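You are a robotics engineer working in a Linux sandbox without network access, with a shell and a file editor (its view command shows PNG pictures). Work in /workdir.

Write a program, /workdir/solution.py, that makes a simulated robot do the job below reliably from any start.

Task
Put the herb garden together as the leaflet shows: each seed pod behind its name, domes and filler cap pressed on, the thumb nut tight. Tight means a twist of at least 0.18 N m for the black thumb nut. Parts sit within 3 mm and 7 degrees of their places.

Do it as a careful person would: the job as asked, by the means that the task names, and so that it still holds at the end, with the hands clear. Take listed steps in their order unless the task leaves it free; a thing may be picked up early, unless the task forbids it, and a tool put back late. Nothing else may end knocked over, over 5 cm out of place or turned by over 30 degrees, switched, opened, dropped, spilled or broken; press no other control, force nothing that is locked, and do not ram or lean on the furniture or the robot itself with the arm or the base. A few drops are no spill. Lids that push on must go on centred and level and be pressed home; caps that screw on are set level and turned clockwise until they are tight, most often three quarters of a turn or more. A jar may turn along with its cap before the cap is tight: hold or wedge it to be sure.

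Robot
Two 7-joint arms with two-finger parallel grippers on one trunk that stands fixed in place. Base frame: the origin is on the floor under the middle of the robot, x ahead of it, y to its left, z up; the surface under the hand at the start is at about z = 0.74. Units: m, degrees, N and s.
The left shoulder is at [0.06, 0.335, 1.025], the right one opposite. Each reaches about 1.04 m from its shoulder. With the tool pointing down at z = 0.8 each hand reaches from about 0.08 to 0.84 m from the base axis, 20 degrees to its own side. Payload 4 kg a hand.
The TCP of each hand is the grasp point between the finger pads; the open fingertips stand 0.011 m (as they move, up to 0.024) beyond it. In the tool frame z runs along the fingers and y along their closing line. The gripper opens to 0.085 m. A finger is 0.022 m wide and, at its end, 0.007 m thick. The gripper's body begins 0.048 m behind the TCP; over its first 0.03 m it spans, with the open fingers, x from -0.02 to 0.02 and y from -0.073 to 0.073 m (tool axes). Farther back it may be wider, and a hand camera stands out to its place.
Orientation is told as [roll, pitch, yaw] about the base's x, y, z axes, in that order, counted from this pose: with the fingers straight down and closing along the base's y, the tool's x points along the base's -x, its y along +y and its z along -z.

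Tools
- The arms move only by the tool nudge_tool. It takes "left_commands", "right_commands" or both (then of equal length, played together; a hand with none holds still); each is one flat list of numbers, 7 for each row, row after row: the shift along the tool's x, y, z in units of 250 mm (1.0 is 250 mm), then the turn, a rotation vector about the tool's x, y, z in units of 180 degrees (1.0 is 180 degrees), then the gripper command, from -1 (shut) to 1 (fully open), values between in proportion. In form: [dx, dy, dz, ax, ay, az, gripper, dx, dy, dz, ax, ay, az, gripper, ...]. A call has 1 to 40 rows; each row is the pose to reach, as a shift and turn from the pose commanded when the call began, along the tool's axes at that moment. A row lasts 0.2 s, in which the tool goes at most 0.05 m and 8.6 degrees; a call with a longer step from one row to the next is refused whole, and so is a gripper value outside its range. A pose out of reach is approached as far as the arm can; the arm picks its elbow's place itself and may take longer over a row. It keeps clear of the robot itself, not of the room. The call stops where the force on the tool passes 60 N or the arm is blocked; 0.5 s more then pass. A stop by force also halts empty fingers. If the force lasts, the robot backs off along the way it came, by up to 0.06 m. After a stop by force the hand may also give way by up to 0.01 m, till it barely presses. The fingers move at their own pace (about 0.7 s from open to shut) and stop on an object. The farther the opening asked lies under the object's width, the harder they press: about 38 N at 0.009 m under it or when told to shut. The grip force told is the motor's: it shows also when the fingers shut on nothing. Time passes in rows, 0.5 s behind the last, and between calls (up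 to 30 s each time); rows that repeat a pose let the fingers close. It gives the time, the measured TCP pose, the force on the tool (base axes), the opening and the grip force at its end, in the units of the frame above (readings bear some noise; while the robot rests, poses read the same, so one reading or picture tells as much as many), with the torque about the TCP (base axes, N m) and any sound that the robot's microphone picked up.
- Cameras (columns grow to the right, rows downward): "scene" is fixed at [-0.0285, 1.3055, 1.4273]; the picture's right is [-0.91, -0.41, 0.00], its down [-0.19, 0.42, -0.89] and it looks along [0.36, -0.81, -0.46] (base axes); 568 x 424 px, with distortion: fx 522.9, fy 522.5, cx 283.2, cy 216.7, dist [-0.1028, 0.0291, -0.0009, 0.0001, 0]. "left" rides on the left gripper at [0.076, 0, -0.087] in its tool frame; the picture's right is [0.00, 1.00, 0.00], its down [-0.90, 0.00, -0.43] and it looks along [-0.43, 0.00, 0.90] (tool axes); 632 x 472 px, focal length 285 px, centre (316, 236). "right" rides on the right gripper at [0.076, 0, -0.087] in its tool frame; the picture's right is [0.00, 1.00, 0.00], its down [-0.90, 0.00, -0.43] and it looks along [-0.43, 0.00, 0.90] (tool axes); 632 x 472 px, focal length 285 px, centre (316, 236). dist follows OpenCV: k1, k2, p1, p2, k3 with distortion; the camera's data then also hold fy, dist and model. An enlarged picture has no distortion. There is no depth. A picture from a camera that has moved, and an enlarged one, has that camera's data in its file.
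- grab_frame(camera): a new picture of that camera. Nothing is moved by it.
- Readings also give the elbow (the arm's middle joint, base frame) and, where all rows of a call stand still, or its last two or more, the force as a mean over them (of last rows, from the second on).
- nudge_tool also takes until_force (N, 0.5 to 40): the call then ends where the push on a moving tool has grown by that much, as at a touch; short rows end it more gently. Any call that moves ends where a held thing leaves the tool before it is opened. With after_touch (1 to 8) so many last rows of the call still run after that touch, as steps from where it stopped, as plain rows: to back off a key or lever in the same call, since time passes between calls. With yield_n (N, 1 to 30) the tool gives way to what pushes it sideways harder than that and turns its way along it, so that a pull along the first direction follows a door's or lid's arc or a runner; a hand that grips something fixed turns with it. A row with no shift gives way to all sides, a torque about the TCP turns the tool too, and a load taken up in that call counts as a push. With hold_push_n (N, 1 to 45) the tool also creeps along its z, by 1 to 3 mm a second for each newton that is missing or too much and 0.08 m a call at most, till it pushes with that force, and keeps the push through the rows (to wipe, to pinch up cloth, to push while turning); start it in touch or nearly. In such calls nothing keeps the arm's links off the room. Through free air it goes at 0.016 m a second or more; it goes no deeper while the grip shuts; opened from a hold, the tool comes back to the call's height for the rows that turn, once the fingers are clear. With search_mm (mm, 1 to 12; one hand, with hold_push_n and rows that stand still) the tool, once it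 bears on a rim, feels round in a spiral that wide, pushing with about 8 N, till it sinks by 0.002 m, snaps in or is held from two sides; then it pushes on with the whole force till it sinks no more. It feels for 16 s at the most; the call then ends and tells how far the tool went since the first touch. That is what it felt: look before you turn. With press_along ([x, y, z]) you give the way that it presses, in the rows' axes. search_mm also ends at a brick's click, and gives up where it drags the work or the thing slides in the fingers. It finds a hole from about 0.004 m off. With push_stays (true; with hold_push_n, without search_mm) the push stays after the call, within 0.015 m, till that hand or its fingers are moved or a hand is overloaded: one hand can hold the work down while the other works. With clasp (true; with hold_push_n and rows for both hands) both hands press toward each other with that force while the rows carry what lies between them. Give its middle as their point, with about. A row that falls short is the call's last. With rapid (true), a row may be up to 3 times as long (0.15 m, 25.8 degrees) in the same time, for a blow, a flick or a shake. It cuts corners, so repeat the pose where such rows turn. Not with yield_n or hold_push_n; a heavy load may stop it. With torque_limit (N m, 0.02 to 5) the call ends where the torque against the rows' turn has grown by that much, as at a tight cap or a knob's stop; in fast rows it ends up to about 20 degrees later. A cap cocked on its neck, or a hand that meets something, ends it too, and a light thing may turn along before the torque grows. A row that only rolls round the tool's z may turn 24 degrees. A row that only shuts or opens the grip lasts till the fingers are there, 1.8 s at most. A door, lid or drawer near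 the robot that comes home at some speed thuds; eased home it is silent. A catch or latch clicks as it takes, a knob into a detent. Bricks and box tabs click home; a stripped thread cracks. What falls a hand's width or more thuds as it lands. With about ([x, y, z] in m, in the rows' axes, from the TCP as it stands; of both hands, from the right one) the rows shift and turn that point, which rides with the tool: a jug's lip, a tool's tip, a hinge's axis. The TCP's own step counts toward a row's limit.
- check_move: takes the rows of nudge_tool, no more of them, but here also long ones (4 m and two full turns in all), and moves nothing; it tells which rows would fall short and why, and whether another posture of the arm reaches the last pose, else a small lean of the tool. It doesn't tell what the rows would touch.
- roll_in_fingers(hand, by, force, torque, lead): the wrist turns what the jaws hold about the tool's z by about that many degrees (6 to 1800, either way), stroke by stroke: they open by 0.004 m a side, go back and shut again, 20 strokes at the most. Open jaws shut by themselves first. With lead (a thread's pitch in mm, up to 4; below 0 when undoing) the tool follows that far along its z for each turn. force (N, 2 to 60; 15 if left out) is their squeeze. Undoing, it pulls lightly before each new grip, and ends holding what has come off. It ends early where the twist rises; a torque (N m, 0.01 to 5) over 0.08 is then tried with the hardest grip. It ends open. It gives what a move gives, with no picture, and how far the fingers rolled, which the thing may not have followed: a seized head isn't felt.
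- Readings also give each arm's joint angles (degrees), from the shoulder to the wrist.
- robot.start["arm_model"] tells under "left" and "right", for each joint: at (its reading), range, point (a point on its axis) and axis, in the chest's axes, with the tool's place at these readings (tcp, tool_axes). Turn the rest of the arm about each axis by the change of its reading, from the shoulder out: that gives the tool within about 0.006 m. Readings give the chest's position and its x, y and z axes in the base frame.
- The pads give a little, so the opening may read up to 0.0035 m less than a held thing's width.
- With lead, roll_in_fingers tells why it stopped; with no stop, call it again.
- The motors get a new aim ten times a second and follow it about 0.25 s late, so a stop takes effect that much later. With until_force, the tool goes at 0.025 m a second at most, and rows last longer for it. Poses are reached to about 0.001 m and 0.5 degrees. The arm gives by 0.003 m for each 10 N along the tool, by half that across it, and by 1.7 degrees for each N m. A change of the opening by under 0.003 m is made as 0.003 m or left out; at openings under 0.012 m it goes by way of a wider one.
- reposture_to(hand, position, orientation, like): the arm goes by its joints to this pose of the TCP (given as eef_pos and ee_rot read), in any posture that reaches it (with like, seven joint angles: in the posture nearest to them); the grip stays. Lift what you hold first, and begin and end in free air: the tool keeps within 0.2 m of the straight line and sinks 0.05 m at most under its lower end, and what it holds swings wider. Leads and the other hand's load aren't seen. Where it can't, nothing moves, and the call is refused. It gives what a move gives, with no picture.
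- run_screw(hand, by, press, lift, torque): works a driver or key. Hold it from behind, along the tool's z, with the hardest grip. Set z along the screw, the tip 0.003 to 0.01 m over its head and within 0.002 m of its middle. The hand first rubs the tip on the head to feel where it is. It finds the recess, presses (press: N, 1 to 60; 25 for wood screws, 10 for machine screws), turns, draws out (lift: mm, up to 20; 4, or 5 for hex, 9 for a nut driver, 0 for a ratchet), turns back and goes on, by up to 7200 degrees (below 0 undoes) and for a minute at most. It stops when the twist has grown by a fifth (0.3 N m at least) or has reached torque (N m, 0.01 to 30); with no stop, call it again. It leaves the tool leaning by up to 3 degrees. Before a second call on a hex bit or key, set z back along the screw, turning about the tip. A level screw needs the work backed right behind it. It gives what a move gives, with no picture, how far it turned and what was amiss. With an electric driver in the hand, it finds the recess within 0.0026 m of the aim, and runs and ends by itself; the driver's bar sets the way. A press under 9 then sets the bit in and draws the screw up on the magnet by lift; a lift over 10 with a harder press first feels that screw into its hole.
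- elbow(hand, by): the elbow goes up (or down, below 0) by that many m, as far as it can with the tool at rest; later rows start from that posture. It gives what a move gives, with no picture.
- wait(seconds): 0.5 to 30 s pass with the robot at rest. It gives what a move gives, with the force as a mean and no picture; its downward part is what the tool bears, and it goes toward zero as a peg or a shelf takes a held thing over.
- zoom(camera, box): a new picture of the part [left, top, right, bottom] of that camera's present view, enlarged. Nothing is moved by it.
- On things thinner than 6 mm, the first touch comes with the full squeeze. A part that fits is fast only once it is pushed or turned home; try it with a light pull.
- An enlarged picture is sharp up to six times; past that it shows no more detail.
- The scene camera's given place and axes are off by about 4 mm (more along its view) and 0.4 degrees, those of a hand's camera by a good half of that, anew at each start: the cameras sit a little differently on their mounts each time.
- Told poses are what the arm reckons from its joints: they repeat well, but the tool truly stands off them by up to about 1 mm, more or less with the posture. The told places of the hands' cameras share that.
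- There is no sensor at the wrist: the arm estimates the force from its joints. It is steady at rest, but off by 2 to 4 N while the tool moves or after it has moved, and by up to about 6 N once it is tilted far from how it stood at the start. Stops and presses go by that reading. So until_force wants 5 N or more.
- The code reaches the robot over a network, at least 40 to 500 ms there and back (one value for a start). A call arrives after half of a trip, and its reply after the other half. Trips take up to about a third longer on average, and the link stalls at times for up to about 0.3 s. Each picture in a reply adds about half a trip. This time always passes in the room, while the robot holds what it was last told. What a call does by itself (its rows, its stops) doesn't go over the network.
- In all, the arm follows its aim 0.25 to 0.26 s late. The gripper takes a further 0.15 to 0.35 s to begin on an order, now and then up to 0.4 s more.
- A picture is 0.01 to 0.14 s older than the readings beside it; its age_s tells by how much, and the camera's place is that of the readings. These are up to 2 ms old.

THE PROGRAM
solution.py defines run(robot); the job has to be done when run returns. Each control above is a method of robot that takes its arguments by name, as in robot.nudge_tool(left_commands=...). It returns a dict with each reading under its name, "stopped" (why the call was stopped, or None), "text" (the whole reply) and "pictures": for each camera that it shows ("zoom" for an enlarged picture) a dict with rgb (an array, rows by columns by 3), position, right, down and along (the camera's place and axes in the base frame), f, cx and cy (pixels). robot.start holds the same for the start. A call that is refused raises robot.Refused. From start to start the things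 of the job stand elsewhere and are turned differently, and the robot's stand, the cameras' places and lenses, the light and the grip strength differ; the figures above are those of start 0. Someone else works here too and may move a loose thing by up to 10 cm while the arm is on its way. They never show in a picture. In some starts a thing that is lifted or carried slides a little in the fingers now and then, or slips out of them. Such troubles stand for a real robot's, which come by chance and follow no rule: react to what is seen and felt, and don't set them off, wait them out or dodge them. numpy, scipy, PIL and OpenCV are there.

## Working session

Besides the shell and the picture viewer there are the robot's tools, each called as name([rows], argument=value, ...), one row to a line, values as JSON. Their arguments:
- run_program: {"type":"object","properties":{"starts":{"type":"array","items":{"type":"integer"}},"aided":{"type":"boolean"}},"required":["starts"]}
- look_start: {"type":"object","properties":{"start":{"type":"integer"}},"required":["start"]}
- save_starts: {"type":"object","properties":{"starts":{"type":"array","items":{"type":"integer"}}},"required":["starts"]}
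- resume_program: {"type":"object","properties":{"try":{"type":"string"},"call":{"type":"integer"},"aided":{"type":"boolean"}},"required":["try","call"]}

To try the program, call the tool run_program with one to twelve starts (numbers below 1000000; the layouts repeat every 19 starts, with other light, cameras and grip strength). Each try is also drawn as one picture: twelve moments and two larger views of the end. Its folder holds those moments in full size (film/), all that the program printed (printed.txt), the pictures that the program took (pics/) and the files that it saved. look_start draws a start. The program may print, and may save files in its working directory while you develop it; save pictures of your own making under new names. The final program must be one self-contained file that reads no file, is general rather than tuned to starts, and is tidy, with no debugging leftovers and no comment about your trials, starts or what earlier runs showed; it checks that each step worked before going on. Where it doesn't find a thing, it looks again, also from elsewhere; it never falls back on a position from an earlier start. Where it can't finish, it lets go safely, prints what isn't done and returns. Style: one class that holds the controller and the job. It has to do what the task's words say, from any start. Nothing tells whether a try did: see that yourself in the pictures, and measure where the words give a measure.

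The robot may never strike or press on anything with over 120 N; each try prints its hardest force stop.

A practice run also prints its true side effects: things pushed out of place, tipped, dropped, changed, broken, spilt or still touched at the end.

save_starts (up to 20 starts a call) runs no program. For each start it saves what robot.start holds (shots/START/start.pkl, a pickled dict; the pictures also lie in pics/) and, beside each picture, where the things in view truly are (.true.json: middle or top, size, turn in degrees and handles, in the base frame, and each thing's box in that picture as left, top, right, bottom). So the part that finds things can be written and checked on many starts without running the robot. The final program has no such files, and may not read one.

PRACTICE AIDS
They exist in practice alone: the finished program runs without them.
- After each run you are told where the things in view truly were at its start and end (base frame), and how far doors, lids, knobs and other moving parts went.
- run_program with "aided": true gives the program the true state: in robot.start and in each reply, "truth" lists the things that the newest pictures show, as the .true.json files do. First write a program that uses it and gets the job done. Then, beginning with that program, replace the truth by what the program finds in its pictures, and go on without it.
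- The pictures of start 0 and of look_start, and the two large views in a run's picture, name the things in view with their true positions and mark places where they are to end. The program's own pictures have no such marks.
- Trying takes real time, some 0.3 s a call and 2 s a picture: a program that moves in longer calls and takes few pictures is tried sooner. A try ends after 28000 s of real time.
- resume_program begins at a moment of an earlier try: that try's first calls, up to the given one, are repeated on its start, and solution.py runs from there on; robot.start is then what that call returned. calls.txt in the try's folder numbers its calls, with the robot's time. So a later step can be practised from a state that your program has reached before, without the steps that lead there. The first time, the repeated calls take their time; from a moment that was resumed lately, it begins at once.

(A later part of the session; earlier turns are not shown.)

```bash
cd /workdir && cat src/b_see.py src/c_find.py
```

```text
    # ---------------------------------------------------------------- seeing

    @staticmethod
    def project(view, points):
        local = (points - view.pose[:3, 3]) @ view.pose[:3, :3]
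        return view.centre + view.focal * local[..., :2] / np.maximum(local[..., 2:], 5)

    @staticmethod
    def classes_at(view, pixels):
        rows, columns = view.classes.shape
        u = np.clip(np.rint(pixels[..., 0]), 0, columns - 1).astype(int)
        v = np.clip(np.rint(pixels[..., 1]), 0, rows - 1).astype(int)
        return view.classes[v, u]

    def make_view(self, hand, picture):
        """Sorts a picture's pixels by colour, with the green mat as the reference."""
        rgb = cv2.GaussianBlur(picture['rgb'].astype(np.float32), (0, 0), .7) + 4
        sample = np.log(rgb[::4, ::4].reshape(-1, 3))
        red, blue = (sample[:, 1:2] - sample[:, ::2]).T
        mat = sample[(blue > .17) & (red > 0) & (red + blue > .3) & (sample[:, 1] > 3.9)]
        if len(mat) > 3000 or hand not in self.mat_colour:
            self.mat_colour[hand] = np.median(mat, axis=0)
        ratio = np.log(rgb) - self.mat_colour[hand]
        light = ratio.mean(axis=2)
        a, b = ratio[..., 0] - ratio[..., 1] - .16, ratio[..., 2] - ratio[..., 1] - .17
        chroma, hue = np.hypot(a, b), np.degrees(np.arctan2(b, a))

        def tinted(middle, spread, least, most=9.):
            return (abs((hue - middle + 180) % 360 - 180) < spread) & (chroma > least) & (chroma < most)

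        lit = light > -1
        rules = {
            MAT: tinted(-133, 28, .13, .42) & (light > -1.3),
            PALE: (chroma < .13) & (light > -.3) | (chroma < .18) & (light > 0) & (a > -.04),
            BLACK: (light < -1.3) | (light < -.03) & (chroma < .14) | (light < -.8) & (a > -.08),
            BROWN: tinted(-42, 35, .15) & (light < -.6),
            WOOD: tinted(-55, 18, .25, .68) & lit,
            CLEAR: (b - a > .08) & (chroma < .4) & (light > -.15),
            BLUE: tinted(133, 25, .3), PURPLE: tinted(56, 22, .25) & lit,
            RED: tinted(-5, 20, .4) & lit, ORANGE: tinted(-54, 16, .62) & lit,
            YELLOW: tinted(-83, 12, .45) & lit, GREEN: tinted(-128, 20, .42) & lit}
        classes = np.full(light.shape, SEEN, np.uint16)
        for colour, mask in rules.items():
            classes[mask] |= colour
        classes[[0, 1, -2, -1]] = classes[:, [0, 1, -2, -1]] = 0
        grey = rgb.mean(axis=2)
        told = np.eye(4)
        told[:3] = np.column_stack([picture['right'], picture['down'], picture['along'],
                                    1000 * np.asarray(picture['position'])])
        view = Record(hand=hand, told=told, pose=told @ self.mount[hand], tool=self.tool(hand),
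                      focal=picture['f'], centre=np.array([picture['cx'], picture['cy']]) - .5,
                      classes=classes,
                      shades=np.dstack([grey, 1.5 * (rgb[..., 0] - rgb[..., 1]),
                                        1.5 * (rgb[..., 2] - rgb[..., 1])]))
        for box in self.hand_boxes(self.gap(hand))[:11]:
            corners = np.array(list(product(*box.T)))
            self.blank(view, self.apply(view.tool, corners), SEEN, 0)
        return view

    def blank(self, view, corners, colours, new_class):
        """Gives the pixels of these colours inside a body's outline another class."""
        distance = (corners - view.pose[:3, 3]) @ view.pose[:3, 2]
        if distance.max() > 5:
            mask = np.zeros(view.classes.shape, np.uint8)
            hull = cv2.convexHull(np.rint(self.project(view, corners)).astype(np.int32))
            cv2.fillConvexPoly(mask, hull, 1)
            cv2.polylines(mask, [hull], True, 1, int(3 * view.focal / max(distance.mean(), 60)) + 2)
            view.classes[(mask > 0) & (view.classes & colours > 0)] = new_class

    def without(self, view, parts, by_colour=False):
        """A copy of a view in which these parts count neither for nor against anything."""
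        view = Record(**{**vars(view), 'classes': view.classes.copy()})
        for part in parts:
            for body in self.shapes[part.kind]:
                colours = body.colours if by_colour and body.colours else SEEN
                self.blank(view, self.apply(part.pose, body.corners), colours, COVERED)
        return view

    def outline(self, shape, pose, view, spacing=2.5):
        """Points on a shape's outline in a view, their outward normals and the colours inside."""
        eye = view.pose[:3, 3]
        loops = []
        for body in shape:
            corners = self.apply(pose, body.corners)
            order = cv2.convexHull(self.project(view, corners).astype(np.float32), returnPoints=False)
            loop = corners[order[:, 0]]
            normals = np.cross(np.roll(loop, -1, axis=0) - loop, loop - eye)
            normals /= np.linalg.norm(normals, axis=1, keepdims=True) + 1e-9
            loops.append((loop, normals))
        rows = []
        for index, (body, (loop, normals)) in enumerate(zip(shape, loops)):
            length = np.linalg.norm(np.roll(loop, -1, axis=0) - loop, axis=1).sum()
            points, edge = self.resample(loop, np.clip(spacing, length / 160, length / 32))
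            keep = np.ones(len(points), bool)
            for other, (_, walls) in enumerate(loops):
                in_front = other > body.on if body.on is not None else other != index
                if in_front and shape[other].on is None:
                    keep &= ((points - eye) @ walls.T).max(axis=1) > (.4 if other < index else -.2)
            rows.append((points[keep], normals[edge][keep], np.full(keep.sum(), body.colours),
                         np.full(keep.sum(), index)))
        return [np.concatenate(column) for column in zip(*rows)]

    def edges(self, shape, pose, view, reach):
        """Looks across a shape's outline for edges: how far off they are and how strong."""
        points, normals, colours, _ = self.outline(shape, pose, view)
        total = len(points)
        seen = self.classes_at(view, self.project(view, points)) & SEEN > 0
        points, normals, colours = points[seen], normals[seen], colours[seen, None]
        if len(points) < 8:
            return None
        pixel = np.median((points - view.pose[:3, 3]) @ view.pose[:3, 2]) / view.focal
        step = max(.5 * pixel, reach / 40)
        side = max(2, round(max(1.5 * pixel, 1.) / step))
        count = int(reach / step) + 2 * side + 1
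        offsets = step * np.arange(-count, count + 1)
        pixels = self.project(view, points[:, None] + offsets[:, None] * normals[:, None])
        shades = cv2.remap(view.shades, pixels.astype(np.float32), None, cv2.INTER_LINEAR,
                           borderMode=cv2.BORDER_REPLICATE)
        slope = np.linalg.norm(np.roll(shades, -1, axis=1) - np.roll(shades, 1, axis=1), axis=2)
        before, after = np.roll(slope, 1, axis=1), np.roll(slope, -1, axis=1)
        peak = (slope > before) & (slope >= after)
        peak[:, :side + 1] = peak[:, -side - 1:] = False
        offsets = offsets + step * (after - before) / np.maximum(4 * slope - 2 * before - 2 * after, 1e-6) * peak
        classes = self.classes_at(view, pixels)
        inside, outside = np.roll(classes, side, axis=1), np.roll(classes, -side, axis=1)
        fitting = (colours == 0) | (inside & colours > 0) & (outside & colours == 0)
        contrast = slope * max(1., pixel / step) / 2
        strength = peak * (classes & SEEN > 0) * (.25 + .75 * fitting) * contrast ** 2 / (contrast ** 2 + 40)
        return Record(points=points, normals=normals, offsets=offsets, strength=strength,
                      pixel=pixel, total=total)

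    def fit(self, shape, pose, views, slack, reach=6., about=None):
        """Moves a shape until its outline lies on the edges in the views.

        `slack` tells how far it may shift along and turn round the axes of the frame `about`.
        The result's `match` is the share of the visible outline that has found an edge.
        """
        about = self.frame(*pose[:3, 3]) if about is None else about
        slack = np.maximum(slack, 1e-4) * np.r_[1, 1, 1, np.radians([1, 1, 1])]
        axes, change = about[:3, :3], np.zeros(6)
        result = Record(pose=pose)
        for widths in ((reach / 2, reach / 2, reach / 3), (reach / 4, reach / 6, 0), (0, 0, 0)):
            found = [self.edges(shape, result.pose, view, max(3 * widths[0], 3)) for view in views]
            if not any(found):
                return Record(pose=pose, match=0., shown=0.)
            pivot, step = about[:3, 3] + axes @ change[:3], np.zeros(6)
            for width in np.repeat(widths, 2):
                stiffness, pull = np.diag(slack ** -2), -change / slack ** 2
                for seen in filter(None, found):
                    sigma = max(width, .45, .7 * seen.pixel)
                    rates = np.hstack([seen.normals @ axes, np.cross(seen.points - pivot, seen.normals) @ axes])
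                    near = seen.strength * np.exp(-.5 * ((seen.offsets - (rates @ step)[:, None]) / sigma) ** 2)
                    support = near.sum(axis=1)
                    seen.weight = support / (support + .12)
                    seen.target = (near * seen.offsets).sum(axis=1) / (support + 1e-9)
                    trust = seen.weight / max(seen.pixel, .6) ** 2
                    stiffness += rates.T @ (trust[:, None] * rates)
                    pull += rates.T @ (trust * seen.target)
                step = np.linalg.solve(stiffness, pull)
            change += step
            move = self.frame(*change[:3], *np.degrees(change[3:]))
            weights = np.concatenate([seen.weight for seen in found if seen])
            result = Record(pose=about @ move @ np.linalg.inv(about) @ pose, match=np.mean(weights > .5),
                            shown=max(len(seen.points) / seen.total for seen in found if seen))
        return result

    def likeness(self, shape, pose, view):
        """How well the colours inside and outside a shape's outline agree with it (1 at best)."""
        points, normals, colours, owner = self.outline(shape, pose, view)
        inside = self.classes_at(view, self.project(view, points - 2.5 * normals))
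        outside = self.classes_at(view, self.project(view, points + 3.5 * normals))
        agree = np.where(inside & colours, 1., np.where(inside & MAT, -1., -.3)) - (outside & colours > 0)
        counts = (inside & SEEN > 0) & (colours > 0)
        sums, totals = (np.bincount(owner, values * counts, len(shape)) for values in (agree, 1))
        weights = np.sqrt(totals) * [1 if body.on is None else .5 for body in shape]
        return (weights * sums / (totals + 1)).sum() / (weights.sum() + .5)

    def find_mat(self, views):
        """The outline of the mat that covers the table."""
        cell = 10
        xs, ys = (np.arange(low, high, cell) for low, high in WORKSPACE)
        grid = np.stack([*np.meshgrid(xs, ys), np.full((len(ys), len(xs)), TABLE)], axis=-1)
        seen = np.array([self.classes_at(view, self.project(view, grid)) for view in views])
        green = np.uint8(np.count_nonzero(seen & MAT, axis=0) > np.count_nonzero(seen, axis=0) / 2)
        count, labels = cv2.connectedComponents(cv2.morphologyEx(green, cv2.MORPH_OPEN, np.ones((3, 3))))
        if count < 2:
            raise self.Setback('the mat was not found')
        largest = labels == 1 + np.bincount(labels.ravel())[1:].argmax()
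        return cv2.convexHull(np.float32(grid[largest][:, :2]))[:, 0]

    def proposals(self, shape, stances, views, area, cell):
        """Likely poses of a shape within a polygon: its top view is slid over the views' evidence."""
        border = max(abs(body.corners[:, :2]).max() for body in shape) + 20
        corner = area.min(axis=0) - border
        xs, ys = (np.arange(low, high, cell) for low, high in zip(corner, area.max(axis=0) + border))
        grid = np.stack([*np.meshgrid(xs, ys, indexing='ij'), np.zeros((len(xs), len(ys)))], axis=-1)
        allowed = np.zeros(grid.shape[:2], np.uint8)
        cv2.fillConvexPoly(allowed, np.int32((area - corner)[:, ::-1] / cell), 1)
        above = Record(pose=self.frame(0, 0, 5000, 180), focal=5000., centre=np.zeros(2))
        classes, evidence = {}, {}

        def plan(level, colours):
            if level not in classes:
                classes[level] = np.array([self.classes_at(view, self.project(view, grid + (0, 0, level)))
                                           for view in views])
            if (level, colours) not in evidence:
                seen = classes[level]
                votes = np.where(seen & colours, 1., np.where(seen & MAT, -1., -.4 * (seen & SEEN > 0)))
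                evidence[level, colours] = np.float32(votes.sum(axis=0) / ((seen > 0).sum(axis=0) + .3))
            return evidence[level, colours]

        scores = []
        for stance in stances:
            points, normals, colours, _ = self.outline(shape, stance, above, cell)
            levels = TABLE + np.rint((points[:, 2] - TABLE) / (2 * cell)) * 2 * cell
            half = int(abs(points[:, :2]).max() / cell) + 3
            score = np.zeros(grid.shape[:2], np.float32)
            for level, colour in set(zip(levels[colours > 0], colours[colours > 0])):
                chosen = (levels == level) & (colours == colour)
                kernel = np.zeros((2 * half + 1,) * 2, np.float32)
                for offset, vote in ((-.75 * cell, .6), (1.5 * cell, -.4)):
                    cells = np.rint((points + offset * normals)[chosen, :2] / cell).astype(int) + half
                    np.add.at(kernel, tuple(cells.T), vote / (colours > 0).sum())
                score += cv2.filter2D(plan(level, colour), -1, kernel, borderType=cv2.BORDER_CONSTANT)
            scores.append(score * allowed)
        scores, poses = np.array(scores), []
        while len(poses) < 5 and scores.max() > .15:
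            best, i, j = np.unravel_index(scores.argmax(), scores.shape)
            poses.append(self.shifted(stances[best], xs[i], ys[j]))
            alike = [np.trace(stance[:3, :3].T @ stances[best][:3, :3]) > 2.5 for stance in stances]
            scores[alike, max(i - 5, 0):i + 6, max(j - 5, 0):j + 6] = 0
        return poses

    # ---------------------------------------------------------------- finding things

    def look(self, hand, at=None, field=None):
        """A new view from a hand's camera, enlarged round a point if a field width is given."""
        if field is None:
            return self.make_view(hand, self.call('grab_frame', camera=hand)['pictures'][hand])
        wide = self.robot.start['pictures'][hand]
        size = np.array(wide['rgb'].shape[1::-1])
        camera = Record(pose=self.tool(hand) @ CAMERA, focal=wide['f'], centre=size / 2)
        distance = np.linalg.norm(at - camera.pose[:3, 3])
        half = size / 2 * np.clip(field * camera.focal / distance / size[1], 1 / 5, 1)
        middle = np.clip(self.project(camera, np.asarray(at)), half, size - half)
        box = [int(round(edge)) for edge in (*(middle - half), *(middle + half))]
        return self.make_view(hand, self.call('zoom', camera=hand, box=box)['pictures']['zoom'])

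    def find(self, kind, views, area):
        """The pose of the most likely thing of a kind within a polygon, or None."""
        shape, large = self.shapes[kind], kind in LARGE
        stances = [self.frame(z=TABLE, yaw=turn) for turn in (range(0, 360, 5) if large else (0,))]
        slack, reach = ((10, 10, 3, 0, 0, 5), 14) if large else ((4, 4, 0, 0, 0, 0), 6)
        best, best_score = None, .35
        for pose in self.proposals(shape, stances, views, area, 7 if large else 4):
            fits = [(self.fit(shape, pose, [view], slack, reach), view) for view in views]
            weights = [result.shown ** 2 for result, _ in fits]
            scores = [result.shown and self.likeness(shape, result.pose, view) for result, view in fits]
            score = np.dot(weights, scores) / (sum(weights) + .05)
            if score > best_score:
                best, best_score = pose, score
        return None if best is None else self.fit(shape, best, views, np.multiply(slack, (1, 1, 0, 1, 1, 1)), reach).pose

    def missing(self):
        known = [part.kind for part in self.parts]
        return [kind for kind, count in KIT.items() for _ in range(count - known.count(kind))]

    def take_stock(self, views, kinds):
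        """Adds the things of these kinds that the views show to the known parts."""
        views = [self.without(view, self.parts, by_colour=True) for view in views]
        for kind in kinds:
            pose = self.find(kind, views, self.mat)
            if pose is not None:
                new = [Record(kind=kind, pose=pose, place=None)]
                if kind == 'holder':
                    new.append(Record(kind='post', pose=self.shifted(pose, z=HOLDER_FLOOR), place=None))
                self.parts += new
                views = [self.without(view, new, by_colour=True) for view in views]

    def overview(self, hand, spots):
        """Views from high over these (x, y to the hand's own side, lean), for either hand."""
        views = []
        for x, y, lean in spots:
            spot = np.array([x, y * np.sign(SHOULDERS[hand][1]), TABLE + 360])
            yaw = self.heading(spot - SHOULDERS[hand]) + 180
            self.travel(hand, self.within_reach(hand, self.tool_pose(*spot, 0, lean, yaw)), WIDEST)
            views.append(self.look(hand))
        return views

    def survey(self):
        """Finds everything on the table and calibrates both cameras on the way."""
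        views = [self.make_view(hand, self.robot.start['pictures'][hand]) for hand in HANDS]
        views += self.overview('right', SURVEY_SPOTS) + self.overview('left', SURVEY_SPOTS)
        self.mat = self.find_mat(views)
        self.complete(views, LARGE)
        for hand in HANDS:
            views += self.calibrate(hand)
        for view in views:
            view.pose = view.told @ self.mount[view.hand]
        for part in self.parts:
            if part.kind != 'post':
                part.pose = self.fit(self.shapes[part.kind], part.pose, views, (5, 5, 0, 0, 0, 3)).pose
        self.complete(views, KIT)
        return views

    def complete(self, views, kinds):
        """Looks for what is missing of these kinds, from other places too if need be."""
        for hand, spots in ((None, ()), *product(HANDS, (OTHER_SPOTS,))):
            wanted = [kind for kind in self.missing() if kind in kinds]
            if wanted:
                views += self.overview(hand, spots)
                self.take_stock(views, wanted)

    def calibrate(self, hand):
        """Finds how the camera sits on the hand from views of the deck at two turns and heights."""
        deck = self.part('deck')
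        probes = np.array(list(product((-100, 100), (-50, 50), (DECK_TOP,))), float)
        views, sights = [], []
        for yaw, height in ((180, 380), (180, 190), (0, 190)):
            pose = self.tool_pose(*deck.pose[:2, 3], TABLE + height, yaw=yaw)
            self.travel(hand, self.within_reach(hand, pose @ self.frame(-76 + height / 8, 0, 87)), WIDEST)
            views.append(self.look(hand))
            result = self.fit(self.shapes['deck'], deck.pose, views[-1:], (9, 9, 4, .5, .5, 3), 10)
            if result.match < .7:
                raise self.Setback('the deck was not seen well enough to calibrate on')
            sights.append(self.apply(np.linalg.inv(views[-1].pose) @ result.pose, probes))

        def misfit(x):
            truth = self.apply(deck.pose @ self.frame(x[6], x[7], yaw=x[8]), probes)
            errors = [self.apply(view.told @ self.frame(*x[:6]), sight) - truth
                      for view, sight in zip(views, sights)]
            return np.r_[np.ravel(np.array(errors) * (1, 1, .5)) / .6, x[:3] / 2.5, x[3:6] / .25]

        solution = least_squares(misfit, np.zeros(9))
        self.mount[hand] = self.frame(*solution.x[:6])
        return views

    def part(self, kind):
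        for part in self.parts:
            if part.kind == kind:
                return part
        raise self.Setback(f'no {kind} was found')

    def forget(self, part):
        self.parts = [other for other in self.parts if other is not part]

    def settle(self):
        """Lets the seated parts follow what they sit on."""
        for part in self.seated:
            part.pose = part.place.base.pose @ part.place.pose

    def locate(self, part, view):
        """Measures a loose part in a close view; False if it is not where it was thought to be."""
        view = self.without(view, [other for other in self.parts if other is not part and other.kind != 'post'], by_colour=True)
        slack = (8, 8, 0, 0, 0, 0 if part.kind in ROUND else 4)
        result = self.fit(self.shapes[part.kind], part.pose, [view], slack, 4 if part.kind == 'post' else 7)
        if result.match < .6 or result.shown < .3:
            return False
        if part.kind != 'post' and self.likeness(self.shapes[part.kind], result.pose, view) < .3:
            return False
        part.pose = result.pose
        return True

    def relocate(self, part, view):
        """Looks for a loose part that has gone from its place: near by first, then everywhere."""
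        self.forget(part)
        area = part.pose[:2, 3] + 130 * np.array([(-1, -1), (1, -1), (1, 1), (-1, 1)])
        pose = self.find(part.kind, [self.without(view, self.parts, by_colour=True)], area)
        if pose is None:
            raise self.Setback(f'the {part.kind} is no longer where it was')
        part.pose = pose
        self.parts.append(part)

    def locate_base(self, hand, place, view):
        """Measures, with the part in hand, the thing that it goes on."""
        base = place.base
        others = [part for part in self.parts if part.place and part.kind not in ('deck', 'hood', base.kind)]
        view = self.without(view, others + [self.held[hand].part])
        if base.kind == 'deck':
            result = self.fit(self.shapes['seated deck'], base.pose, [view], (6, 6, 0, 0, 0, 2))
        elif base.kind == 'trough':
            result = self.fit(self.shapes['trough'], base.pose, [view], (6, 6, 0, 0, 0, 2))
        elif base.kind == 'post':
            result = self.fit(self.shapes['post'], base.pose, [view], (3, 3, 0, 0, 0, 2), 5)
        else:
            result = self.fit(self.shapes['hood'][1::2], base.pose, [view], (3, 3, 1, 2, 2, 2), 5,
                              base.pose @ self.frame(0, HUB_Y, HUB_TOP))
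        if result.match < .5 or result.shown < .15:
            raise self.Setback(f'the {base.kind} is not where it was')
        if base.kind == 'deck':
            self.part('trough').pose = result.pose @ np.linalg.inv(base.place.pose)
        elif base.place:
            base.place.pose = np.linalg.inv(base.place.base.pose) @ result.pose
        base.pose = result.pose
        self.settle()

    def locate_held(self, hand, view):
        """Measures how the part sits in the fingers now."""
        hold = self.held[hand]
        part = hold.part
        about = view.tool.copy()
        about[:3, 3] = self.apply(view.tool @ hold.pose, GRIPS[part.kind].pinch)
        result = self.fit(self.shapes[part.kind], view.tool @ hold.pose, [view], (1, .5, .3, .2, .3, .3), 4, about)
        if result.match > .5:
            hold.pose = np.linalg.inv(view.tool) @ result.pose
        part.pose = view.tool @ hold.pose
```

```bash
cd /workdir && cat src/d_move.py
```

```text
    # ---------------------------------------------------------------- the arms

    def call(self, control, **arguments):
        try:
            reply = getattr(self.robot, control)(**arguments)
        except self.robot.Refused as refusal:
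            raise self.Setback(f'{control} was refused: {refusal}') from refusal
        self.state = {**self.state, **reply}
        self.snaps += 'heard: snap' in reply['text']
        return reply

    def tool_pose(self, *coordinates, **angles):
        """A pose of the tool; with no roll and pitch its fingers point straight down."""
        return self.frame(*coordinates, **angles) @ DOWN

    def tool(self, hand):
        return self.tool_pose(*1000 * np.array(self.state[hand + '_eef_pos']), *self.state[hand + '_ee_rot'])

    def gap(self, hand):
        return 1000 * self.state[hand + '_finger_gap']

    @staticmethod
    def fingertip(gap):
        """How far the fingertips stand beyond the TCP at this opening."""
        return np.sqrt(57.15 ** 2 - (gap / 2 - 4.9) ** 2) - 32.3

    def hand_boxes(self, gap):
        """Boxes (low and high corner, tool frame) round fingers and palm, then camera and wrist."""
        half, tip = gap / 2, self.fingertip(gap)
        finger = np.array([
            [(-11, half, tip - 38), (11, half + 7.5, tip)],
            [(-11, half, tip - 45), (11, half + 14, tip - 7)],
            [(-19.5, half, tip - 62), (19.5, half + 20, tip - 40)],
            [(-14, half, tip - 62), (14, half + 32, tip - 45)],
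            [(-19.5, half / 2 + 4, -92), (19.5, 58 + gap / 6, tip - 62)]])
        rest = [[(-20, -42, -100), (20, 42, -48)], [(65, -14, -115), (97, 14, -78)],
                [(-55, -20, -120), (70, 20, -80)], [(-44, -44, -330), (44, 44, -98)],
                [(35, -46, -162), (80, 46, -138)]]
        return np.vstack([finger, np.sort(finger * (1, -1, 1), axis=1), rest])

    @staticmethod
    def wrist(hand, pose):
        return pose[:3, 3] - WRIST_TO_TCP * pose[:3, 2] - SHOULDERS[hand]

    def swing(self, hand, pose):
        """The hand's turn about the vertical, from 0 to 360 between the stops of its last joint."""
        return (self.heading(-pose[:3, 0]) - self.heading(self.wrist(hand, pose))) % 360

    def strain(self, hand, pose):
        """How awkward a pose is for an arm: 0 when easy, infinite when out of reach."""
        wrist = self.wrist(hand, pose)
        span = np.linalg.norm(wrist)
        if not NEAREST < span < FARTHEST:
            return np.inf
        rise = np.arcsin(wrist[2] / span) - np.arccos(
            (span ** 2 + FOREARM ** 2 - UPPER_ARM ** 2) / (2 * span * FOREARM))
        outward = wrist[:2] / np.linalg.norm(wrist[:2])
        forearm = np.r_[np.cos(rise) * outward, np.sin(rise)] @ pose[:3, :3]
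        bend = np.degrees(np.arccos(forearm[2]))
        from_stop = min(180 - abs(self.heading(forearm)), 180 - abs(self.swing(hand, pose) - 180))
        if not 15 < bend < 108 or from_stop < 15 or (pose[:2, :2] @ forearm[:2]) @ outward < 0:
            return np.inf
        return max(0, span - 690) / 20 + max(0, 50 - from_stop) / 15 + max(0, 30 - bend) / 10

    def within_reach(self, hand, pose):
        """The pose, drawn toward the shoulder or pushed away from it as far as the arm needs."""
        wrist = self.wrist(hand, pose)
        flat = np.linalg.norm(wrist[:2])
        near, far = np.sqrt(np.maximum(np.array([NEAREST, FARTHEST]) ** 2 - wrist[2] ** 2, 0))
        return self.shifted(pose, *wrist[:2] * (np.clip(flat, near, far) / flat - 1))

    def line(self, hand, start, goal, step=40.):
        """Poses from start to goal, a row apart, turning the way that the last joint allows."""
        ends = np.array([np.r_[pose[:3, 3], Rotation.from_matrix((pose @ DOWN)[:3, :3]).as_euler('xyz', degrees=True)]
                         for pose in (start, goal)])
        turn = (ends[1, 5] - ends[0, 5] + 180) % 360 - 180
        if abs(turn) > 5 or np.linalg.norm(ends[1, :2] - ends[0, :2]) > 100:
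            joint = self.state[hand + '_joint angles'][6] * np.sign(-SHOULDERS[hand][1]) + 180
            swing = joint + (self.swing(hand, start) - joint + 180) % 360 - 180
            turn = (self.swing(hand, goal) + self.heading(self.wrist(hand, goal))
                    - swing - self.heading(self.wrist(hand, start)))
        way = np.r_[ends[1, :5] - ends[0, :5], turn]
        count = int(max(np.linalg.norm(way[:3]) / step, np.linalg.norm(way[3:]) / 7.5)) + 1
        return [self.tool_pose(*ends[0] + way * (row + 1) / count) for row in range(count)]

    def nudge(self, hand, rows, **options):
        """Runs rows of (shift, rotation vector, opening); tells why the call stopped, if it did."""
        numbers = [float(number) for shift, turn, opening in rows
                   for number in (*np.divide(shift, 250), *np.divide(turn, 180), 2 * opening / WIDEST - 1)]
        stop = self.call('nudge_tool', **{hand + '_commands': numbers}, **options)['stopped']
        self.opening[hand] = rows[-1][2]
        hold = self.held[hand]
        if hold and (self.gap(hand) < hold.gap - 1.8 or 'held thing left' in (stop or '')):
            self.held[hand] = None
            self.forget(hold.part)
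            raise self.Setback(f'the {hold.part.kind} slipped out of the fingers')
        return stop

    def follow(self, hand, poses, opening=None, **options):
        """Takes the tool through these poses, in as few calls as their rows allow."""
        opening = self.opening[hand] if opening is None else opening
        origin, poses = self.tool(hand), list(poses)
        while poses:
            rows, last, back = [], np.zeros(6), np.linalg.inv(origin)
            while poses and len(rows) < 38 and np.linalg.norm(last[3:]) < 150:
                origin = poses.pop(0)
                step = back @ origin
                row = np.r_[step[:3, 3], Rotation.from_matrix(step[:3, :3]).as_rotvec(degrees=True)]
                count = int(max(np.linalg.norm(row[:3] - last[:3]) / 49, np.linalg.norm(row[3:] - last[3:]) / 8.5)) + 1
                rows += [(between[:3], between[3:], opening) for between in np.linspace(last, row, count + 1)[1:]]
                last = row
            stop = self.nudge(hand, rows, **options)
            if stop and not options:
                raise self.Setback(f'the {hand} hand was stopped: {stop}')
            if stop:
                return stop
        return None

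    def move(self, hand, goal, step=30., opening=None, **options):
        path = [self.within_reach(hand, pose) for pose in self.line(hand, self.tool(hand), goal, step)]
        return self.follow(hand, path, opening, **options)

    def rise(self, hand, height):
        self.move(hand, self.shifted(self.tool(hand), z=height))

    def grip(self, hand, opening):
        self.nudge(hand, [((0, 0, 0), (0, 0, 0), max(opening, 0))])

    def lower(self, hand, goal, force=6):
        """Goes over the goal and down to it, till a touch; tells how far above it the tool ends."""
        above = self.shifted(goal, z=self.tool(hand)[2, 3] - goal[2, 3])
        path = self.line(hand, self.tool(hand), above, 4) + self.line(hand, above, goal, 5)
        self.follow(hand, path, until_force=force)
        return self.tool(hand)[2, 3] - goal[2, 3]

    def push(self, hand, force, rows=8, **options):
        """Presses straight down with this force."""
        down = [float(value) for value in -self.tool(hand)[2, :3]]
        self.nudge(hand, [((0, 0, 0), (0, 0, 0), self.opening[hand])] * rows,
                   hold_push_n=force, press_along=down, **options)

    # ---------------------------------------------------------------- keeping clear

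    def obstacles(self, *left_out):
        """Points on the surfaces of all known things but these and what the hands hold."""
        left_out = [*left_out, *(hold.part for hold in self.held.values() if hold)]
        return np.vstack([np.zeros((1, 3))] + [
            self.apply(part.pose, body.skin) for part in self.parts for body in self.shapes[part.kind]
            if body.on is None and not any(part is other for other in left_out)])

    @staticmethod
    def bottom(pose, boxes):
        return pose[2, 3] + np.minimum(*(boxes * pose[2, :3]).transpose(1, 0, 2)).sum(axis=1).min()

    def room(self, cloud, pose, boxes, below=30.):
        """The least distance from boxes at a pose to the points, but for those well below them."""
        near = cloud[(cloud[:, 2] > self.bottom(pose, boxes) - below)
                     & (abs(cloud[:, :2] - pose[:2, 3]).max(axis=1) < 260)]
        local = np.float32((near - pose[:3, 3]) @ pose[:3, :3])[:, None]
        outside = np.maximum(np.maximum(np.float32(boxes[:, 0]) - local, local - np.float32(boxes[:, 1])), 0)
        return np.sqrt((outside ** 2).sum(axis=2).min(initial=900))

    def is_free(self, hand, pose, cloud, gap):
        """Whether hand and load pass here, well clear of what is known and over all small things."""
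        bodies = [(pose, self.hand_boxes(gap))]
        hold = self.held[hand]
        if hold:
            bodies.append((pose @ hold.pose, np.array([[body.corners.min(axis=0), body.corners.max(axis=0)]
                                                       for body in self.shapes[hold.part.kind]])))
        return all(self.bottom(*body) > TABLE + 85 and self.room(cloud, *body) > 16 for body in bodies)

    def above(self, hand, pose, gap):
        """The lowest free pose over this one."""
        cloud = self.obstacles()
        for height in range(0, 400, 8):
            raised = self.within_reach(hand, self.shifted(pose, z=height))
            if self.is_free(hand, raised, cloud, gap):
                return raised
        raise self.Setback('there is no room over the work')

    def travel(self, hand, goal, opening=None):
        """Goes up as far as needed, across and down to the goal, with the other hand out of the way."""
        other = HANDS[hand == 'left']
        if self.working == other:
            self.park(other)
        self.working = hand
        start, cloud = self.tool(hand), self.obstacles()
        gap = max(self.gap(hand), opening or 0)
        for height in np.arange(min(start[2, 3], goal[2, 3]), TABLE + 480, 15):
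            first, second = (self.shifted(pose, z=max(0, height - pose[2, 3])) for pose in (start, goal))
            across = [self.within_reach(hand, pose) for pose in (first, *self.line(hand, first, second))]
            if all(self.is_free(hand, pose, cloud, gap) for pose in across):
                break
        else:
            raise self.Setback('there is no free way')
        if first[2, 3] > start[2, 3]:
            up = [self.within_reach(hand, pose) for pose in self.line(hand, start, first, 30)]
            if opening is not None and opening > self.opening[hand]:
                self.follow(hand, up)
                across = across[1:]
            else:
                across = up + across
        else:
            across = across[1:]
        if second[2, 3] > goal[2, 3]:
            across += [self.within_reach(hand, pose) for pose in (second, *self.line(hand, second, goal, 25))]
        self.follow(hand, across, opening)
        error = np.linalg.inv(across[-1]) @ self.tool(hand)
        if np.linalg.norm(error[:3, 3]) > 12 or np.trace(error[:3, :3]) < 2.99:
            raise self.Setback(f'the {hand} arm fell short of its goal')

    def park(self, hand):
        side = np.sign(SHOULDERS[hand][1])
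        spot = np.array([400, 520 * side, TABLE + 330])
        swing = np.clip(self.swing(hand, self.tool(hand)), 90, 270)
        self.travel(hand, self.tool_pose(*spot, yaw=self.heading(spot - SHOULDERS[hand]) + swing))
        self.working = None
```

```bash
cd /workdir && cat src/e_job.py; cat src/z_dev.py src/x_run.py; cat mk.sh ed.py lg.sh
```

```text
    # ---------------------------------------------------------------- planning

    def grasp(self, part, turn, lean):
        """The tool's pose that holds a part, with the jaws at this turn and leaning about their line."""
        grip = GRIPS[part.kind]
        angle = np.radians(lean)
        bite = (grip.pinch[2] - grip.tip - 11 * abs(np.sin(angle))) / np.cos(angle)
        return (part.pose @ self.tool_pose(*grip.pinch, 0, lean, turn)
                @ self.frame(z=bite - self.fingertip(grip.width)))

    def awkwardness(self, hand, pose, climb):
        return self.strain(hand, pose) + self.strain(hand, self.shifted(pose, z=climb))

    def crowding(self, cloud, pose, gaps):
        room = min(self.room(cloud, pose, self.hand_boxes(gap), .5) for gap in gaps)
        return np.inf if room < 3.5 else 30 / room - 1

    def plan_put(self, hand, part, hold, place, swing):
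        """The cost and turn of the best way to set a held part into a place."""
        if place.kind == 'nut' and place.base and hold[2, 2] > -.995:
            return np.inf, None
        width, cloud = GRIPS[part.kind].width, self.obstacles(part)
        options = []
        for turn in place.turns:
            pose = self.seat(place, turn) @ np.linalg.inv(hold)
            aim = 300 if place.kind == 'nut' and place.base else swing
            options.append((self.awkwardness(hand, pose, place.entry + 15)
                            + abs(self.swing(hand, pose) - aim) / 90, turn, pose))
        best = np.inf, None
        for cost, turn, pose in sorted(options, key=lambda option: option[0]):
            if cost < best[0]:
                cost += self.crowding(cloud, pose, (width, width + RELEASE))
                best = min(best, (cost, turn), key=lambda option: option[0])
        return best

    def plan_pick(self, part, place, hands=HANDS):
        """The best hand, turn, lean and opening to take a part with for a place, or None."""
        grip, cloud = GRIPS[part.kind], self.obstacles(part)
        options = []
        for hand, turn, lean in product(hands, grip.turns, LEANS):
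            pose = self.grasp(part, turn, lean)
            cost = (self.awkwardness(hand, pose, 50) + abs(lean) / 5 + (hand != self.working)
                    + abs(self.swing(hand, pose) - self.swing(hand, self.tool(hand))) / 120
                    + 8 * (part.kind == 'hood' and turn != grip.turns[0]))
            options.append(Record(hand=hand, turn=turn, lean=lean, pose=pose, cost=cost))
        best, hopeless = Record(cost=np.inf), set()
        for option in sorted(options, key=lambda option: option.cost):
            if option.cost >= best.cost:
                break
            family = option.hand, option.lean, part.kind in ROUND or option.turn
            if family in hopeless:
                continue
            crowding, option.opening = min(
                (self.crowding(cloud, option.pose, (grip.width, grip.width + spare)) + extra, grip.width + spare)
                for spare, extra in ((16, 0), (9, 2)))
            option.cost += crowding
            if option.cost < best.cost:
                cost, _ = self.plan_put(option.hand, part, np.linalg.inv(option.pose) @ part.pose, place,
                                        self.swing(option.hand, option.pose))
                if cost == np.inf:
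                    hopeless.add(family)
                option.cost += cost
                best = min(best, option, key=lambda option: option.cost)
        return best if best.cost < np.inf else None

    def seat(self, place, turn):
        base = place.base.pose if place.base else np.eye(4)
        if place.kind == 'nut' and place.base:
            return self.frame(*self.apply(base, place.pose[:3, 3]), yaw=turn)
        return base @ place.pose @ self.frame(yaw=turn)

    def resting_place(self, part):
        """A free spot on the mat that both hands reach, to put a part down or change the grip on it."""
        cloud = self.obstacles(part)[:, :2]
        yaw = 0 if part.kind in ROUND else self.heading(part.pose[:3, 0])
        foot = self.apply(self.frame(yaw=yaw), np.vstack([body.skin for body in self.shapes[part.kind]]))[::5, :2]
        spots = np.array([spot for spot in product(range(280, 700, 20), range(-500, 501, 20))
                          if cv2.pointPolygonTest(self.mat, spot, True) > 50], float)
        free = KDTree(cloud).query(spots[:, None] + foot, distance_upper_bound=70)[0].min(axis=1)
        far = np.max([np.linalg.norm(spots - shoulder[:2], axis=1) for shoulder in SHOULDERS.values()], axis=0)
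        worth = np.minimum(free, 70) + 50 * np.minimum(free - 15, 0) - np.maximum(far - 660, 0) / 2
        spot = spots[np.argmax(worth - abs(spots[:, 0] - 480) / 20)]
        return Record(kind=part.kind, base=None, pose=self.frame(*spot, TABLE, yaw=yaw), entry=20,
                      turns=ANY_TURN if part.kind in ROUND else (0,))

    # ---------------------------------------------------------------- handling

    def pick(self, part, place):
        """Takes a part for a place. Returns the hand and the place it can bring the part to."""
        for _ in range(5):
            goal = place
            plan = self.plan_pick(part, goal)
            if plan is None:
                goal = self.resting_place(part)
                plan = self.plan_pick(part, goal)
            if plan is None:
                raise self.Setback(f'no hand can get at the {part.kind}')
            hand, grip = plan.hand, GRIPS[part.kind]
            lookout = self.shifted(plan.pose, z=45) @ self.frame(-50 * (part.kind == 'post'))
            self.travel(hand, self.above(hand, lookout, plan.opening), plan.opening)
            before = part.pose
            view = self.look(hand, *((self.apply(part.pose, (0, 0, SHOULDER)), 70) if part.kind == 'post' else ()))
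            if not self.locate(part, view):
                self.relocate(part, view)
            elif np.linalg.norm(part.pose[:3, 3] - before[:3, 3]) < 6:
                break
        else:
            raise self.Setback(f'the {part.kind} could not be measured')
        pose = self.grasp(part, plan.turn, plan.lean)
        top = max(self.apply(part.pose, body.corners)[:, 2].max() for body in self.shapes[part.kind])
        hover = self.shifted(pose, z=top + 8 - self.bottom(pose, self.hand_boxes(plan.opening)))
        self.descend(hand, hover)
        if self.lower(hand, pose) > 2.5 and self.lower(hand, pose) > 2.5:
            raise self.Setback(f'the fingers met something on their way round the {part.kind}')
        self.grip(hand, grip.width - grip.squeeze)
        if not -4 < self.gap(hand) - grip.width < 2.5 or self.state[hand + '_grip_force'] < 5:
            self.grip(hand, plan.opening)
            raise self.Setback(f'the fingers did not get hold of the {part.kind}')
        tool = self.tool(hand)
        hold = np.linalg.inv(tool) @ part.pose
        hold[1, 3] -= self.apply(hold, grip.pinch)[1]
        self.held[hand] = Record(part=part, pose=hold, gap=self.gap(hand))
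        return hand, goal

    def descend(self, hand, goal):
        """Goes across at the present height, then down to the goal."""
        start = self.tool(hand)
        corner = self.within_reach(hand, self.shifted(goal, z=max(0, start[2, 3] - goal[2, 3])))
        path = self.line(hand, start, corner, 25)
        if np.linalg.norm(corner[:2, 3] - start[:2, 3]) > 10:
            path.append(corner)
        self.follow(hand, path + [self.within_reach(hand, pose) for pose in self.line(hand, corner, goal, 18)])

    def aim(self, hand, place):
        """Measures the held part and its place from close by; returns the tool's pose that seats it."""
        hold = self.held[hand]
        for _ in range(3):
            cost, turn = self.plan_put(hand, hold.part, hold.pose, place, self.swing(hand, self.tool(hand)))
            if turn is None:
                raise self.Setback(f'the {place.kind} cannot be brought to its place as it is held')
            planned = self.seat(place, turn) @ np.linalg.inv(hold.pose)
            aside, height = {'deck': (45, 150), 'hood': (45, 10), 'nut': (70, 10)}.get(place.kind, (50, 10))
            lookout = self.shifted(planned, z=place.entry + height) @ self.frame(-aside)
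            self.travel(hand, self.above(hand, lookout, self.gap(hand)))
            view = self.look(hand)
            self.locate_held(hand, view)
            if place.kind in ('hood', 'nut') and place.base:
                view = self.look(hand, self.apply(self.part('post').pose, (0, 0, SHOULDER + HUB_TOP)), 70)
            if place.base:
                self.locate_base(hand, place, view)
            goal = self.seat(place, turn) @ np.linalg.inv(hold.pose)
            if np.linalg.norm(goal[:3, 3] - planned[:3, 3]) < 10:
                break
        return goal

    def insert(self, hand, place):
        """Brings the held part into its place, feeling for the way if it catches on a rim."""
        for _ in range(3):
            goal = self.aim(hand, place)
            self.travel(hand, self.shifted(goal, z=place.entry + 5))
            leeway = min(place.entry / 2, 4) + 2
            goal = self.shifted(goal, z=-2)
            if self.lower(hand, goal) < leeway:
                return
            self.push(hand, 10, 2, search_mm=4)
            if self.lower(hand, self.shifted(self.tool(hand), z=goal[2, 3] - self.tool(hand)[2, 3])) < leeway:
                return
        raise self.Setback(f'the {place.kind} did not go into its place')

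    def release(self, hand, place):
        hold, self.held[hand] = self.held[hand], None
        part = hold.part
        self.grip(hand, GRIPS[part.kind].width + RELEASE)
        if place.base:
            part.place = place
            self.seated.append(part)
            self.settle()
        else:
            part.pose = self.frame(*(self.tool(hand) @ hold.pose)[:2, 3], TABLE)

    def press_home(self, hand, part):
        """Presses on top of a part with the fingertips."""
        top = max(body.corners[:, 2].max() for body in self.shapes[part.kind])
        yaw = self.heading(-self.tool(hand)[:3, 0])
        touch = self.tool_pose(*self.apply(part.pose, (0, 0, top + self.fingertip(PRESS_GAP))), yaw=yaw)
        self.move(hand, self.shifted(self.tool(hand), z=touch[2, 3] + 14 - self.tool(hand)[2, 3]))
        self.grip(hand, PRESS_GAP)
        self.lower(hand, self.shifted(touch, z=-4))
        self.push(hand, 45, 12)

    def draw_near(self, hand):
        """Slides the trough, by the handle of the deck in it, to where the hands reach all its places."""
        trough = self.part('trough')
        needs = [('right', (*hole, 170)) for hole in PLANT_HOLES]
        needs += [('left', (*FILLER_HOLE, 170)), ('left', (*DIPSTICK_HOLE, 190)), ('left', (0, SOCKET_Y, 260))]
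        cloud = self.obstacles(trough)
        boxes = np.array([[body.corners.min(axis=0), body.corners.max(axis=0)] for body in self.shapes['trough']])

        def shortfall(shift):
            pose = self.shifted(trough.pose, *shift)
            spans = [np.linalg.norm(self.wrist(arm, self.tool_pose(*self.apply(pose, spot)))) for arm, spot in needs]
            return max(0, max(spans) - (FARTHEST - 12))

        def room(shift):
            return self.room(cloud, self.shifted(trough.pose, *shift), boxes)

        shifts = np.array(list(product(range(0, -260, -10), range(-150, 151, 10))), float)
        costs = [10 * shortfall(shift) + np.linalg.norm(shift) for shift in shifts]
        least, best = min(room((0, 0)) - 1, 12), (np.inf, None)
        for cost, shift in sorted(zip(costs, shifts), key=lambda option: option[0]):
            if cost < best[0] and room(shift) > least:
                cost += 4 * max(0, least + 13 - room(shift))
                if cost < best[0] and all(room(shift * share) > least for share in np.linspace(0, 1, 8)):
                    best = cost, shift
        if best[1].any():
            self.move(hand, self.shifted(self.tool(hand), *best[1]), 10)
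            trough.pose = self.shifted(trough.pose, *best[1])

    def turn(self, hand, angle, opening, sink=0., step=24., **options):
        count = int(np.ceil(abs(angle) / step))
        rows = [((0, 0, sink * share), (0, 0, angle * share), opening) for share in np.arange(1, count + 1) / count]
        return self.nudge(hand, rows, **options)

    def tighten(self, hand):
        """Runs the nut down the stud, stroke by stroke, and pulls it tight."""
        grip = GRIPS['nut']
        light, hard, wide = grip.width - 5, grip.width - 12, grip.width + 12
        self.turn(hand, self.swing(hand, self.tool(hand)) - 45, light, step=20, hold_push_n=5)
        self.held[hand] = None
        for _ in range(12):
            self.grip(hand, wide)
            self.turn(hand, self.swing(hand, self.tool(hand)) - 315, wide)
            self.grip(hand, light)
            if self.turn(hand, 270, light, .75, torque_limit=.2):
                self.grip(hand, hard)
                twists = []
                while len(twists) < 7 and sum(twist > .38 for twist in twists) < 2:
                    self.turn(hand, 5, hard, step=2.5)
                    twists.append(self.state[hand + '_wrist_torque'][2])
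                if max(twists) > .38:
                    return
        raise self.Setback('the nut did not get tight')

    def install(self, place):
        """Fetches a part and fits it into its place."""
        while True:
            loose = [part for part in self.parts if part.kind == place.kind and not part.place]
            if not loose:
                raise self.Setback(f'no {place.kind} was found')
            part = min(loose, key=lambda part: part.pose[0, 3])
            hand, goal = self.pick(part, place)
            hold = self.held[hand]
            self.insert(hand, goal)
            if goal is place:
                break
            self.release(hand, goal)
        snaps = self.snaps
        if place.kind == 'deck':
            self.draw_near(hand)
        elif place.kind in ('dome', 'cap'):
            self.push(hand, 22)
        elif place.kind == 'nut':
            self.tighten(hand)
        self.held[hand] = hold
        self.release(hand, place)
        if place.kind in ('dome', 'cap') and self.snaps == snaps:
            self.press_home(hand, part)
        self.inspect(hand, part)

    def inspect(self, hand, part):
        self.move(hand, self.above(hand, self.shifted(self.tool(hand), z=45), self.gap(hand)))
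        self.look(hand)

    # ---------------------------------------------------------------- the job

    def read_labels(self, views):
        """The herb that each plant hole is labelled with."""
        deck, votes = self.part('deck'), np.zeros((len(PLANT_HOLES), len(HERBS)))
        for (row, (x, _)), view in product(enumerate(PLANT_HOLES), views):
            spots = [(x + dx, LABEL_Y + dy, DECK_TOP) for dx, dy in product(range(-22, 23, 4), (-5, 0, 5))]
            classes = self.classes_at(view, self.project(view, self.apply(deck.pose, spots)))
            votes[row] += [np.count_nonzero(classes & colour) for colour in HERBS.values()]
        return [list(HERBS)[column] for column in linear_sum_assignment(-votes)[1]]

    def places(self, herbs):
        """The leaflet's steps, in its order."""
        def place(kind, base, x, y, z, entry, turns=ANY_TURN):
            return Record(kind=kind, base=self.part(base), pose=self.frame(x, y, z), entry=entry, turns=turns)

        yield place('deck', 'trough', 0, 0, DECK_FOOT, 8, (0,))
        for hole in PLANT_HOLES:
            yield place('basket', 'deck', *hole, DECK_TOP - 40, 40)
        for herb, hole in zip(herbs, PLANT_HOLES):
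            yield place(herb, 'deck', *hole, DECK_TOP - 24, 40)
        for hole in PLANT_HOLES:
            yield place('dome', 'deck', *hole, DECK_TOP + 9, 7)
        yield place('cap', 'deck', *FILLER_HOLE, DECK_TOP - 8, 8)
        yield place('dipstick', 'deck', *DIPSTICK_HOLE, DECK_TOP - 49, 49)
        yield place('post', 'trough', 0, SOCKET_Y, POST_FOOT, RIM - POST_FOOT, (0, 90, 180, 270))
        yield place('hood', 'post', 0, -HUB_Y, SHOULDER, STUD_TOP - SHOULDER, (0,))
        yield place('nut', 'hood', 0, HUB_Y, HUB_TOP + 6, 5)

    def recover(self):
        """Gets the hand up and clear after a setback and takes stock of the loose things anew."""
        hand = self.working
        if hand:
            if self.held[hand]:
                place = self.resting_place(self.held[hand].part)
                self.insert(hand, place)
                self.release(hand, place)
            self.move(hand, self.above(hand, self.shifted(self.tool(hand), z=30), self.gap(hand)))
        self.parts = [part for part in self.parts if part.place or part.kind in (*LARGE, 'post')]
        self.complete(self.overview('right', SURVEY_SPOTS) + self.overview('left', SURVEY_SPOTS), KIT)

    def run(self):
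        views = self.survey()
        for place in self.places(self.read_labels(views)):
            for attempt in range(2):
                try:
                    self.install(place)
                    break
                except self.Setback as setback:
                    print(f'{place.kind}: {setback}')
                    self.recover()
        if self.working:
            self.park(self.working)


def run(robot):
    HerbGarden(robot).run()


import pickle, time, traceback
class Dev(HerbGarden):
    n=0
    def __init__(s,robot):
        s.logf=open('log.txt','w'); s.T0=time.time(); s.truths={}; s.tag=''; s.ncall=0
        super().__init__(robot)
    def log(s,*a): print(f"{s.state['t']:.0f} c{s.ncall}",*a,file=s.logf,flush=True)
    def call(s,control,**kw):
        s.ncall+=1
        try: r=super().call(control,**kw)
        except s.Setback as e: s.log('REFUSED',e); raise
        heard=[l for l in r['text'].split('\n') if l.startswith('heard')]
        if control=='nudge_tool':
            h='left' if 'left_commands' in kw else 'right'; o={k:v for k,v in kw.items() if 'commands' not in k and k!='press_along'}
            s.log('  .',h[0],len(kw[h+'_commands'])//7,o or '',(np.array(r[h+'_eef_pos'])*1000).round(1).tolist(),r[h+'_ee_rot'],'F',r[h+'_ft_force'],'Tz',r[h+'_wrist_torque'][2],'g',round(r[h+'_finger_gap']*1000,1),r[h+'_grip_force'],'q7',r[h+'_joint angles'][6],(r['stopped'] or '')[:110],heard or '')
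        return r
    def make_view(s,hand,picture):
        v=super().make_view(hand,picture); v.n=s.n
        d=dict(picture); d['jpg']=cv2.imencode('.png',d.pop('rgb'))[1]
        hold=s.held[hand]
        pickle.dump(dict(hand=hand,picture=d,state={k:x for k,x in s.state.items() if k not in('pictures','arm_model')},mount=s.mount,tag=s.tag,mat=dict(s.mat_colour),
            parts=[(p.kind,p.pose,bool(p.place)) for p in s.parts],hold=hold and (hold.part.kind,hold.pose)),open(f'v{s.n:03d}.pkl','wb'))
        s.log('view',s.n,hand,s.tag); s.n+=1
        return v
def ps(p): return np.r_[p[:3,3],Rotation.from_matrix(p[:3,:3]).as_euler('xyz',degrees=True)].round(1).tolist()
def wrap(name,show=lambda s,a,r:''):
    f=getattr(HerbGarden,name)
    def w(s,*a,**k):
        old,s.tag=s.tag,name; t=time.time()
        try: r=f(s,*a,**k)
        except Exception as e: s.log(name,'RAISED',repr(e)[:150]); raise
        finally: s.tag=old
        s.log(name,show(s,a,r),f'({time.time()-t:.0f}s)'); return r
    setattr(Dev,name,w)
def tru(s,part):
    c=[t for t in s.state.get('truth',[]) if part.kind in t['name']]
    if not c: return ''
    top=np.vstack([b.corners for b in s.shapes[part.kind]]); mid=s.apply(part.pose,(top.max(0)+top.min(0))/2)
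    t=min(c,key=lambda t:np.linalg.norm(np.array(t['centre'])*1000-mid))
    return f"err{(mid-np.array(t['centre'])*1000).round(1).tolist()} yaw{t['yaw']} tilt{t['tilt']}"
wrap('survey',lambda s,a,r:([(p.kind,ps(p.pose)) for p in s.parts],s.missing(),{h:ps(m) for h,m in s.mount.items()}))
wrap('plan_pick',lambda s,a,r:(a[0].kind,r and (r.hand,r.turn,r.lean,r.opening,round(float(r.cost),1))))
wrap('locate',lambda s,a,r:(a[0].kind,r,ps(a[0].pose),tru(s,a[0])))
wrap('relocate',lambda s,a,r:(a[0].kind,ps(a[0].pose),tru(s,a[0])))
wrap('locate_held',lambda s,a,r:(ps(s.held[a[0]].pose),tru(s,s.held[a[0]].part)))
wrap('locate_base',lambda s,a,r:(a[1].base.kind,ps(a[1].base.pose),tru(s,a[1].base)))
wrap('inspect',lambda s,a,r:(a[1].kind,tru(s,a[1])))
wrap('install',lambda s,a,r:a[0].kind+' ================')
for n in('pick','aim','insert','draw_near','tighten','press_home','recover'): wrap(n)
def run(robot):
    g=Dev(robot)
    try: g.run()
    except Exception:
        g.log(traceback.format_exc()); print(traceback.format_exc()[-150:])
cd /workdir/src; cat a_head.py b_see.py c_find.py d_move.py e_job.py "$@" > ../solution.py
def sub(f,a,b,n=1):
    f='src/'+{'a':'a_head','b':'b_see','c':'c_find','d':'d_move','e':'e_job','z':'z_dev'}[f]+'.py'
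    s=open(f).read(); assert s.count(a)==n,(f,a,s.count(a)); open(f,'w').write(s.replace(a,b))
def meth(f,name,text):
    import re
    f='src/'+{'a':'a_head','b':'b_see','c':'c_find','d':'d_move','e':'e_job','z':'z_dev'}[f]+'.py'
    s=open(f).read(); i=s.index(f'    def {name}(')
    m=re.compile(r'\n(?=    def |    @|    # ---|\ndef |\Z)').search(s,i)
    j=m.end()
    if s[:i].endswith('    @staticmethod\n'): i-=len('    @staticmethod\n')
    open(f,'w').write(s[:i]+(text.strip('\n')+'\n\n' if text.strip() else '')+s[j:])
# lg.sh run start from to
awk -v a=$3 -v b=$4 '{c=substr($2,2)+0} c>=a&&c<=b' runs/$(printf %03d $1)_start$2/log.txt | sed 's/F \[\([^,]*\), \([^,]*\), \([^]]*\)\]/F \1 \2 \3/; s/stopped in row \([0-9]*\) ([a-z]* hand): /@\1 /; s/the force on the tool changed.*/TOUCH/; s/, / /g; s/ q7 [-0-9.]*//; s/ Tz [-0-9.]*//; s/until_force/uf/; s/ ([0-9]*s)$//' | tr -d "'[]{}" | grep -v 'c[0-9]* \(aim\|pick\|insert\) *$' | cut -d' ' -f2- | cut -c1-${5:-150}
```

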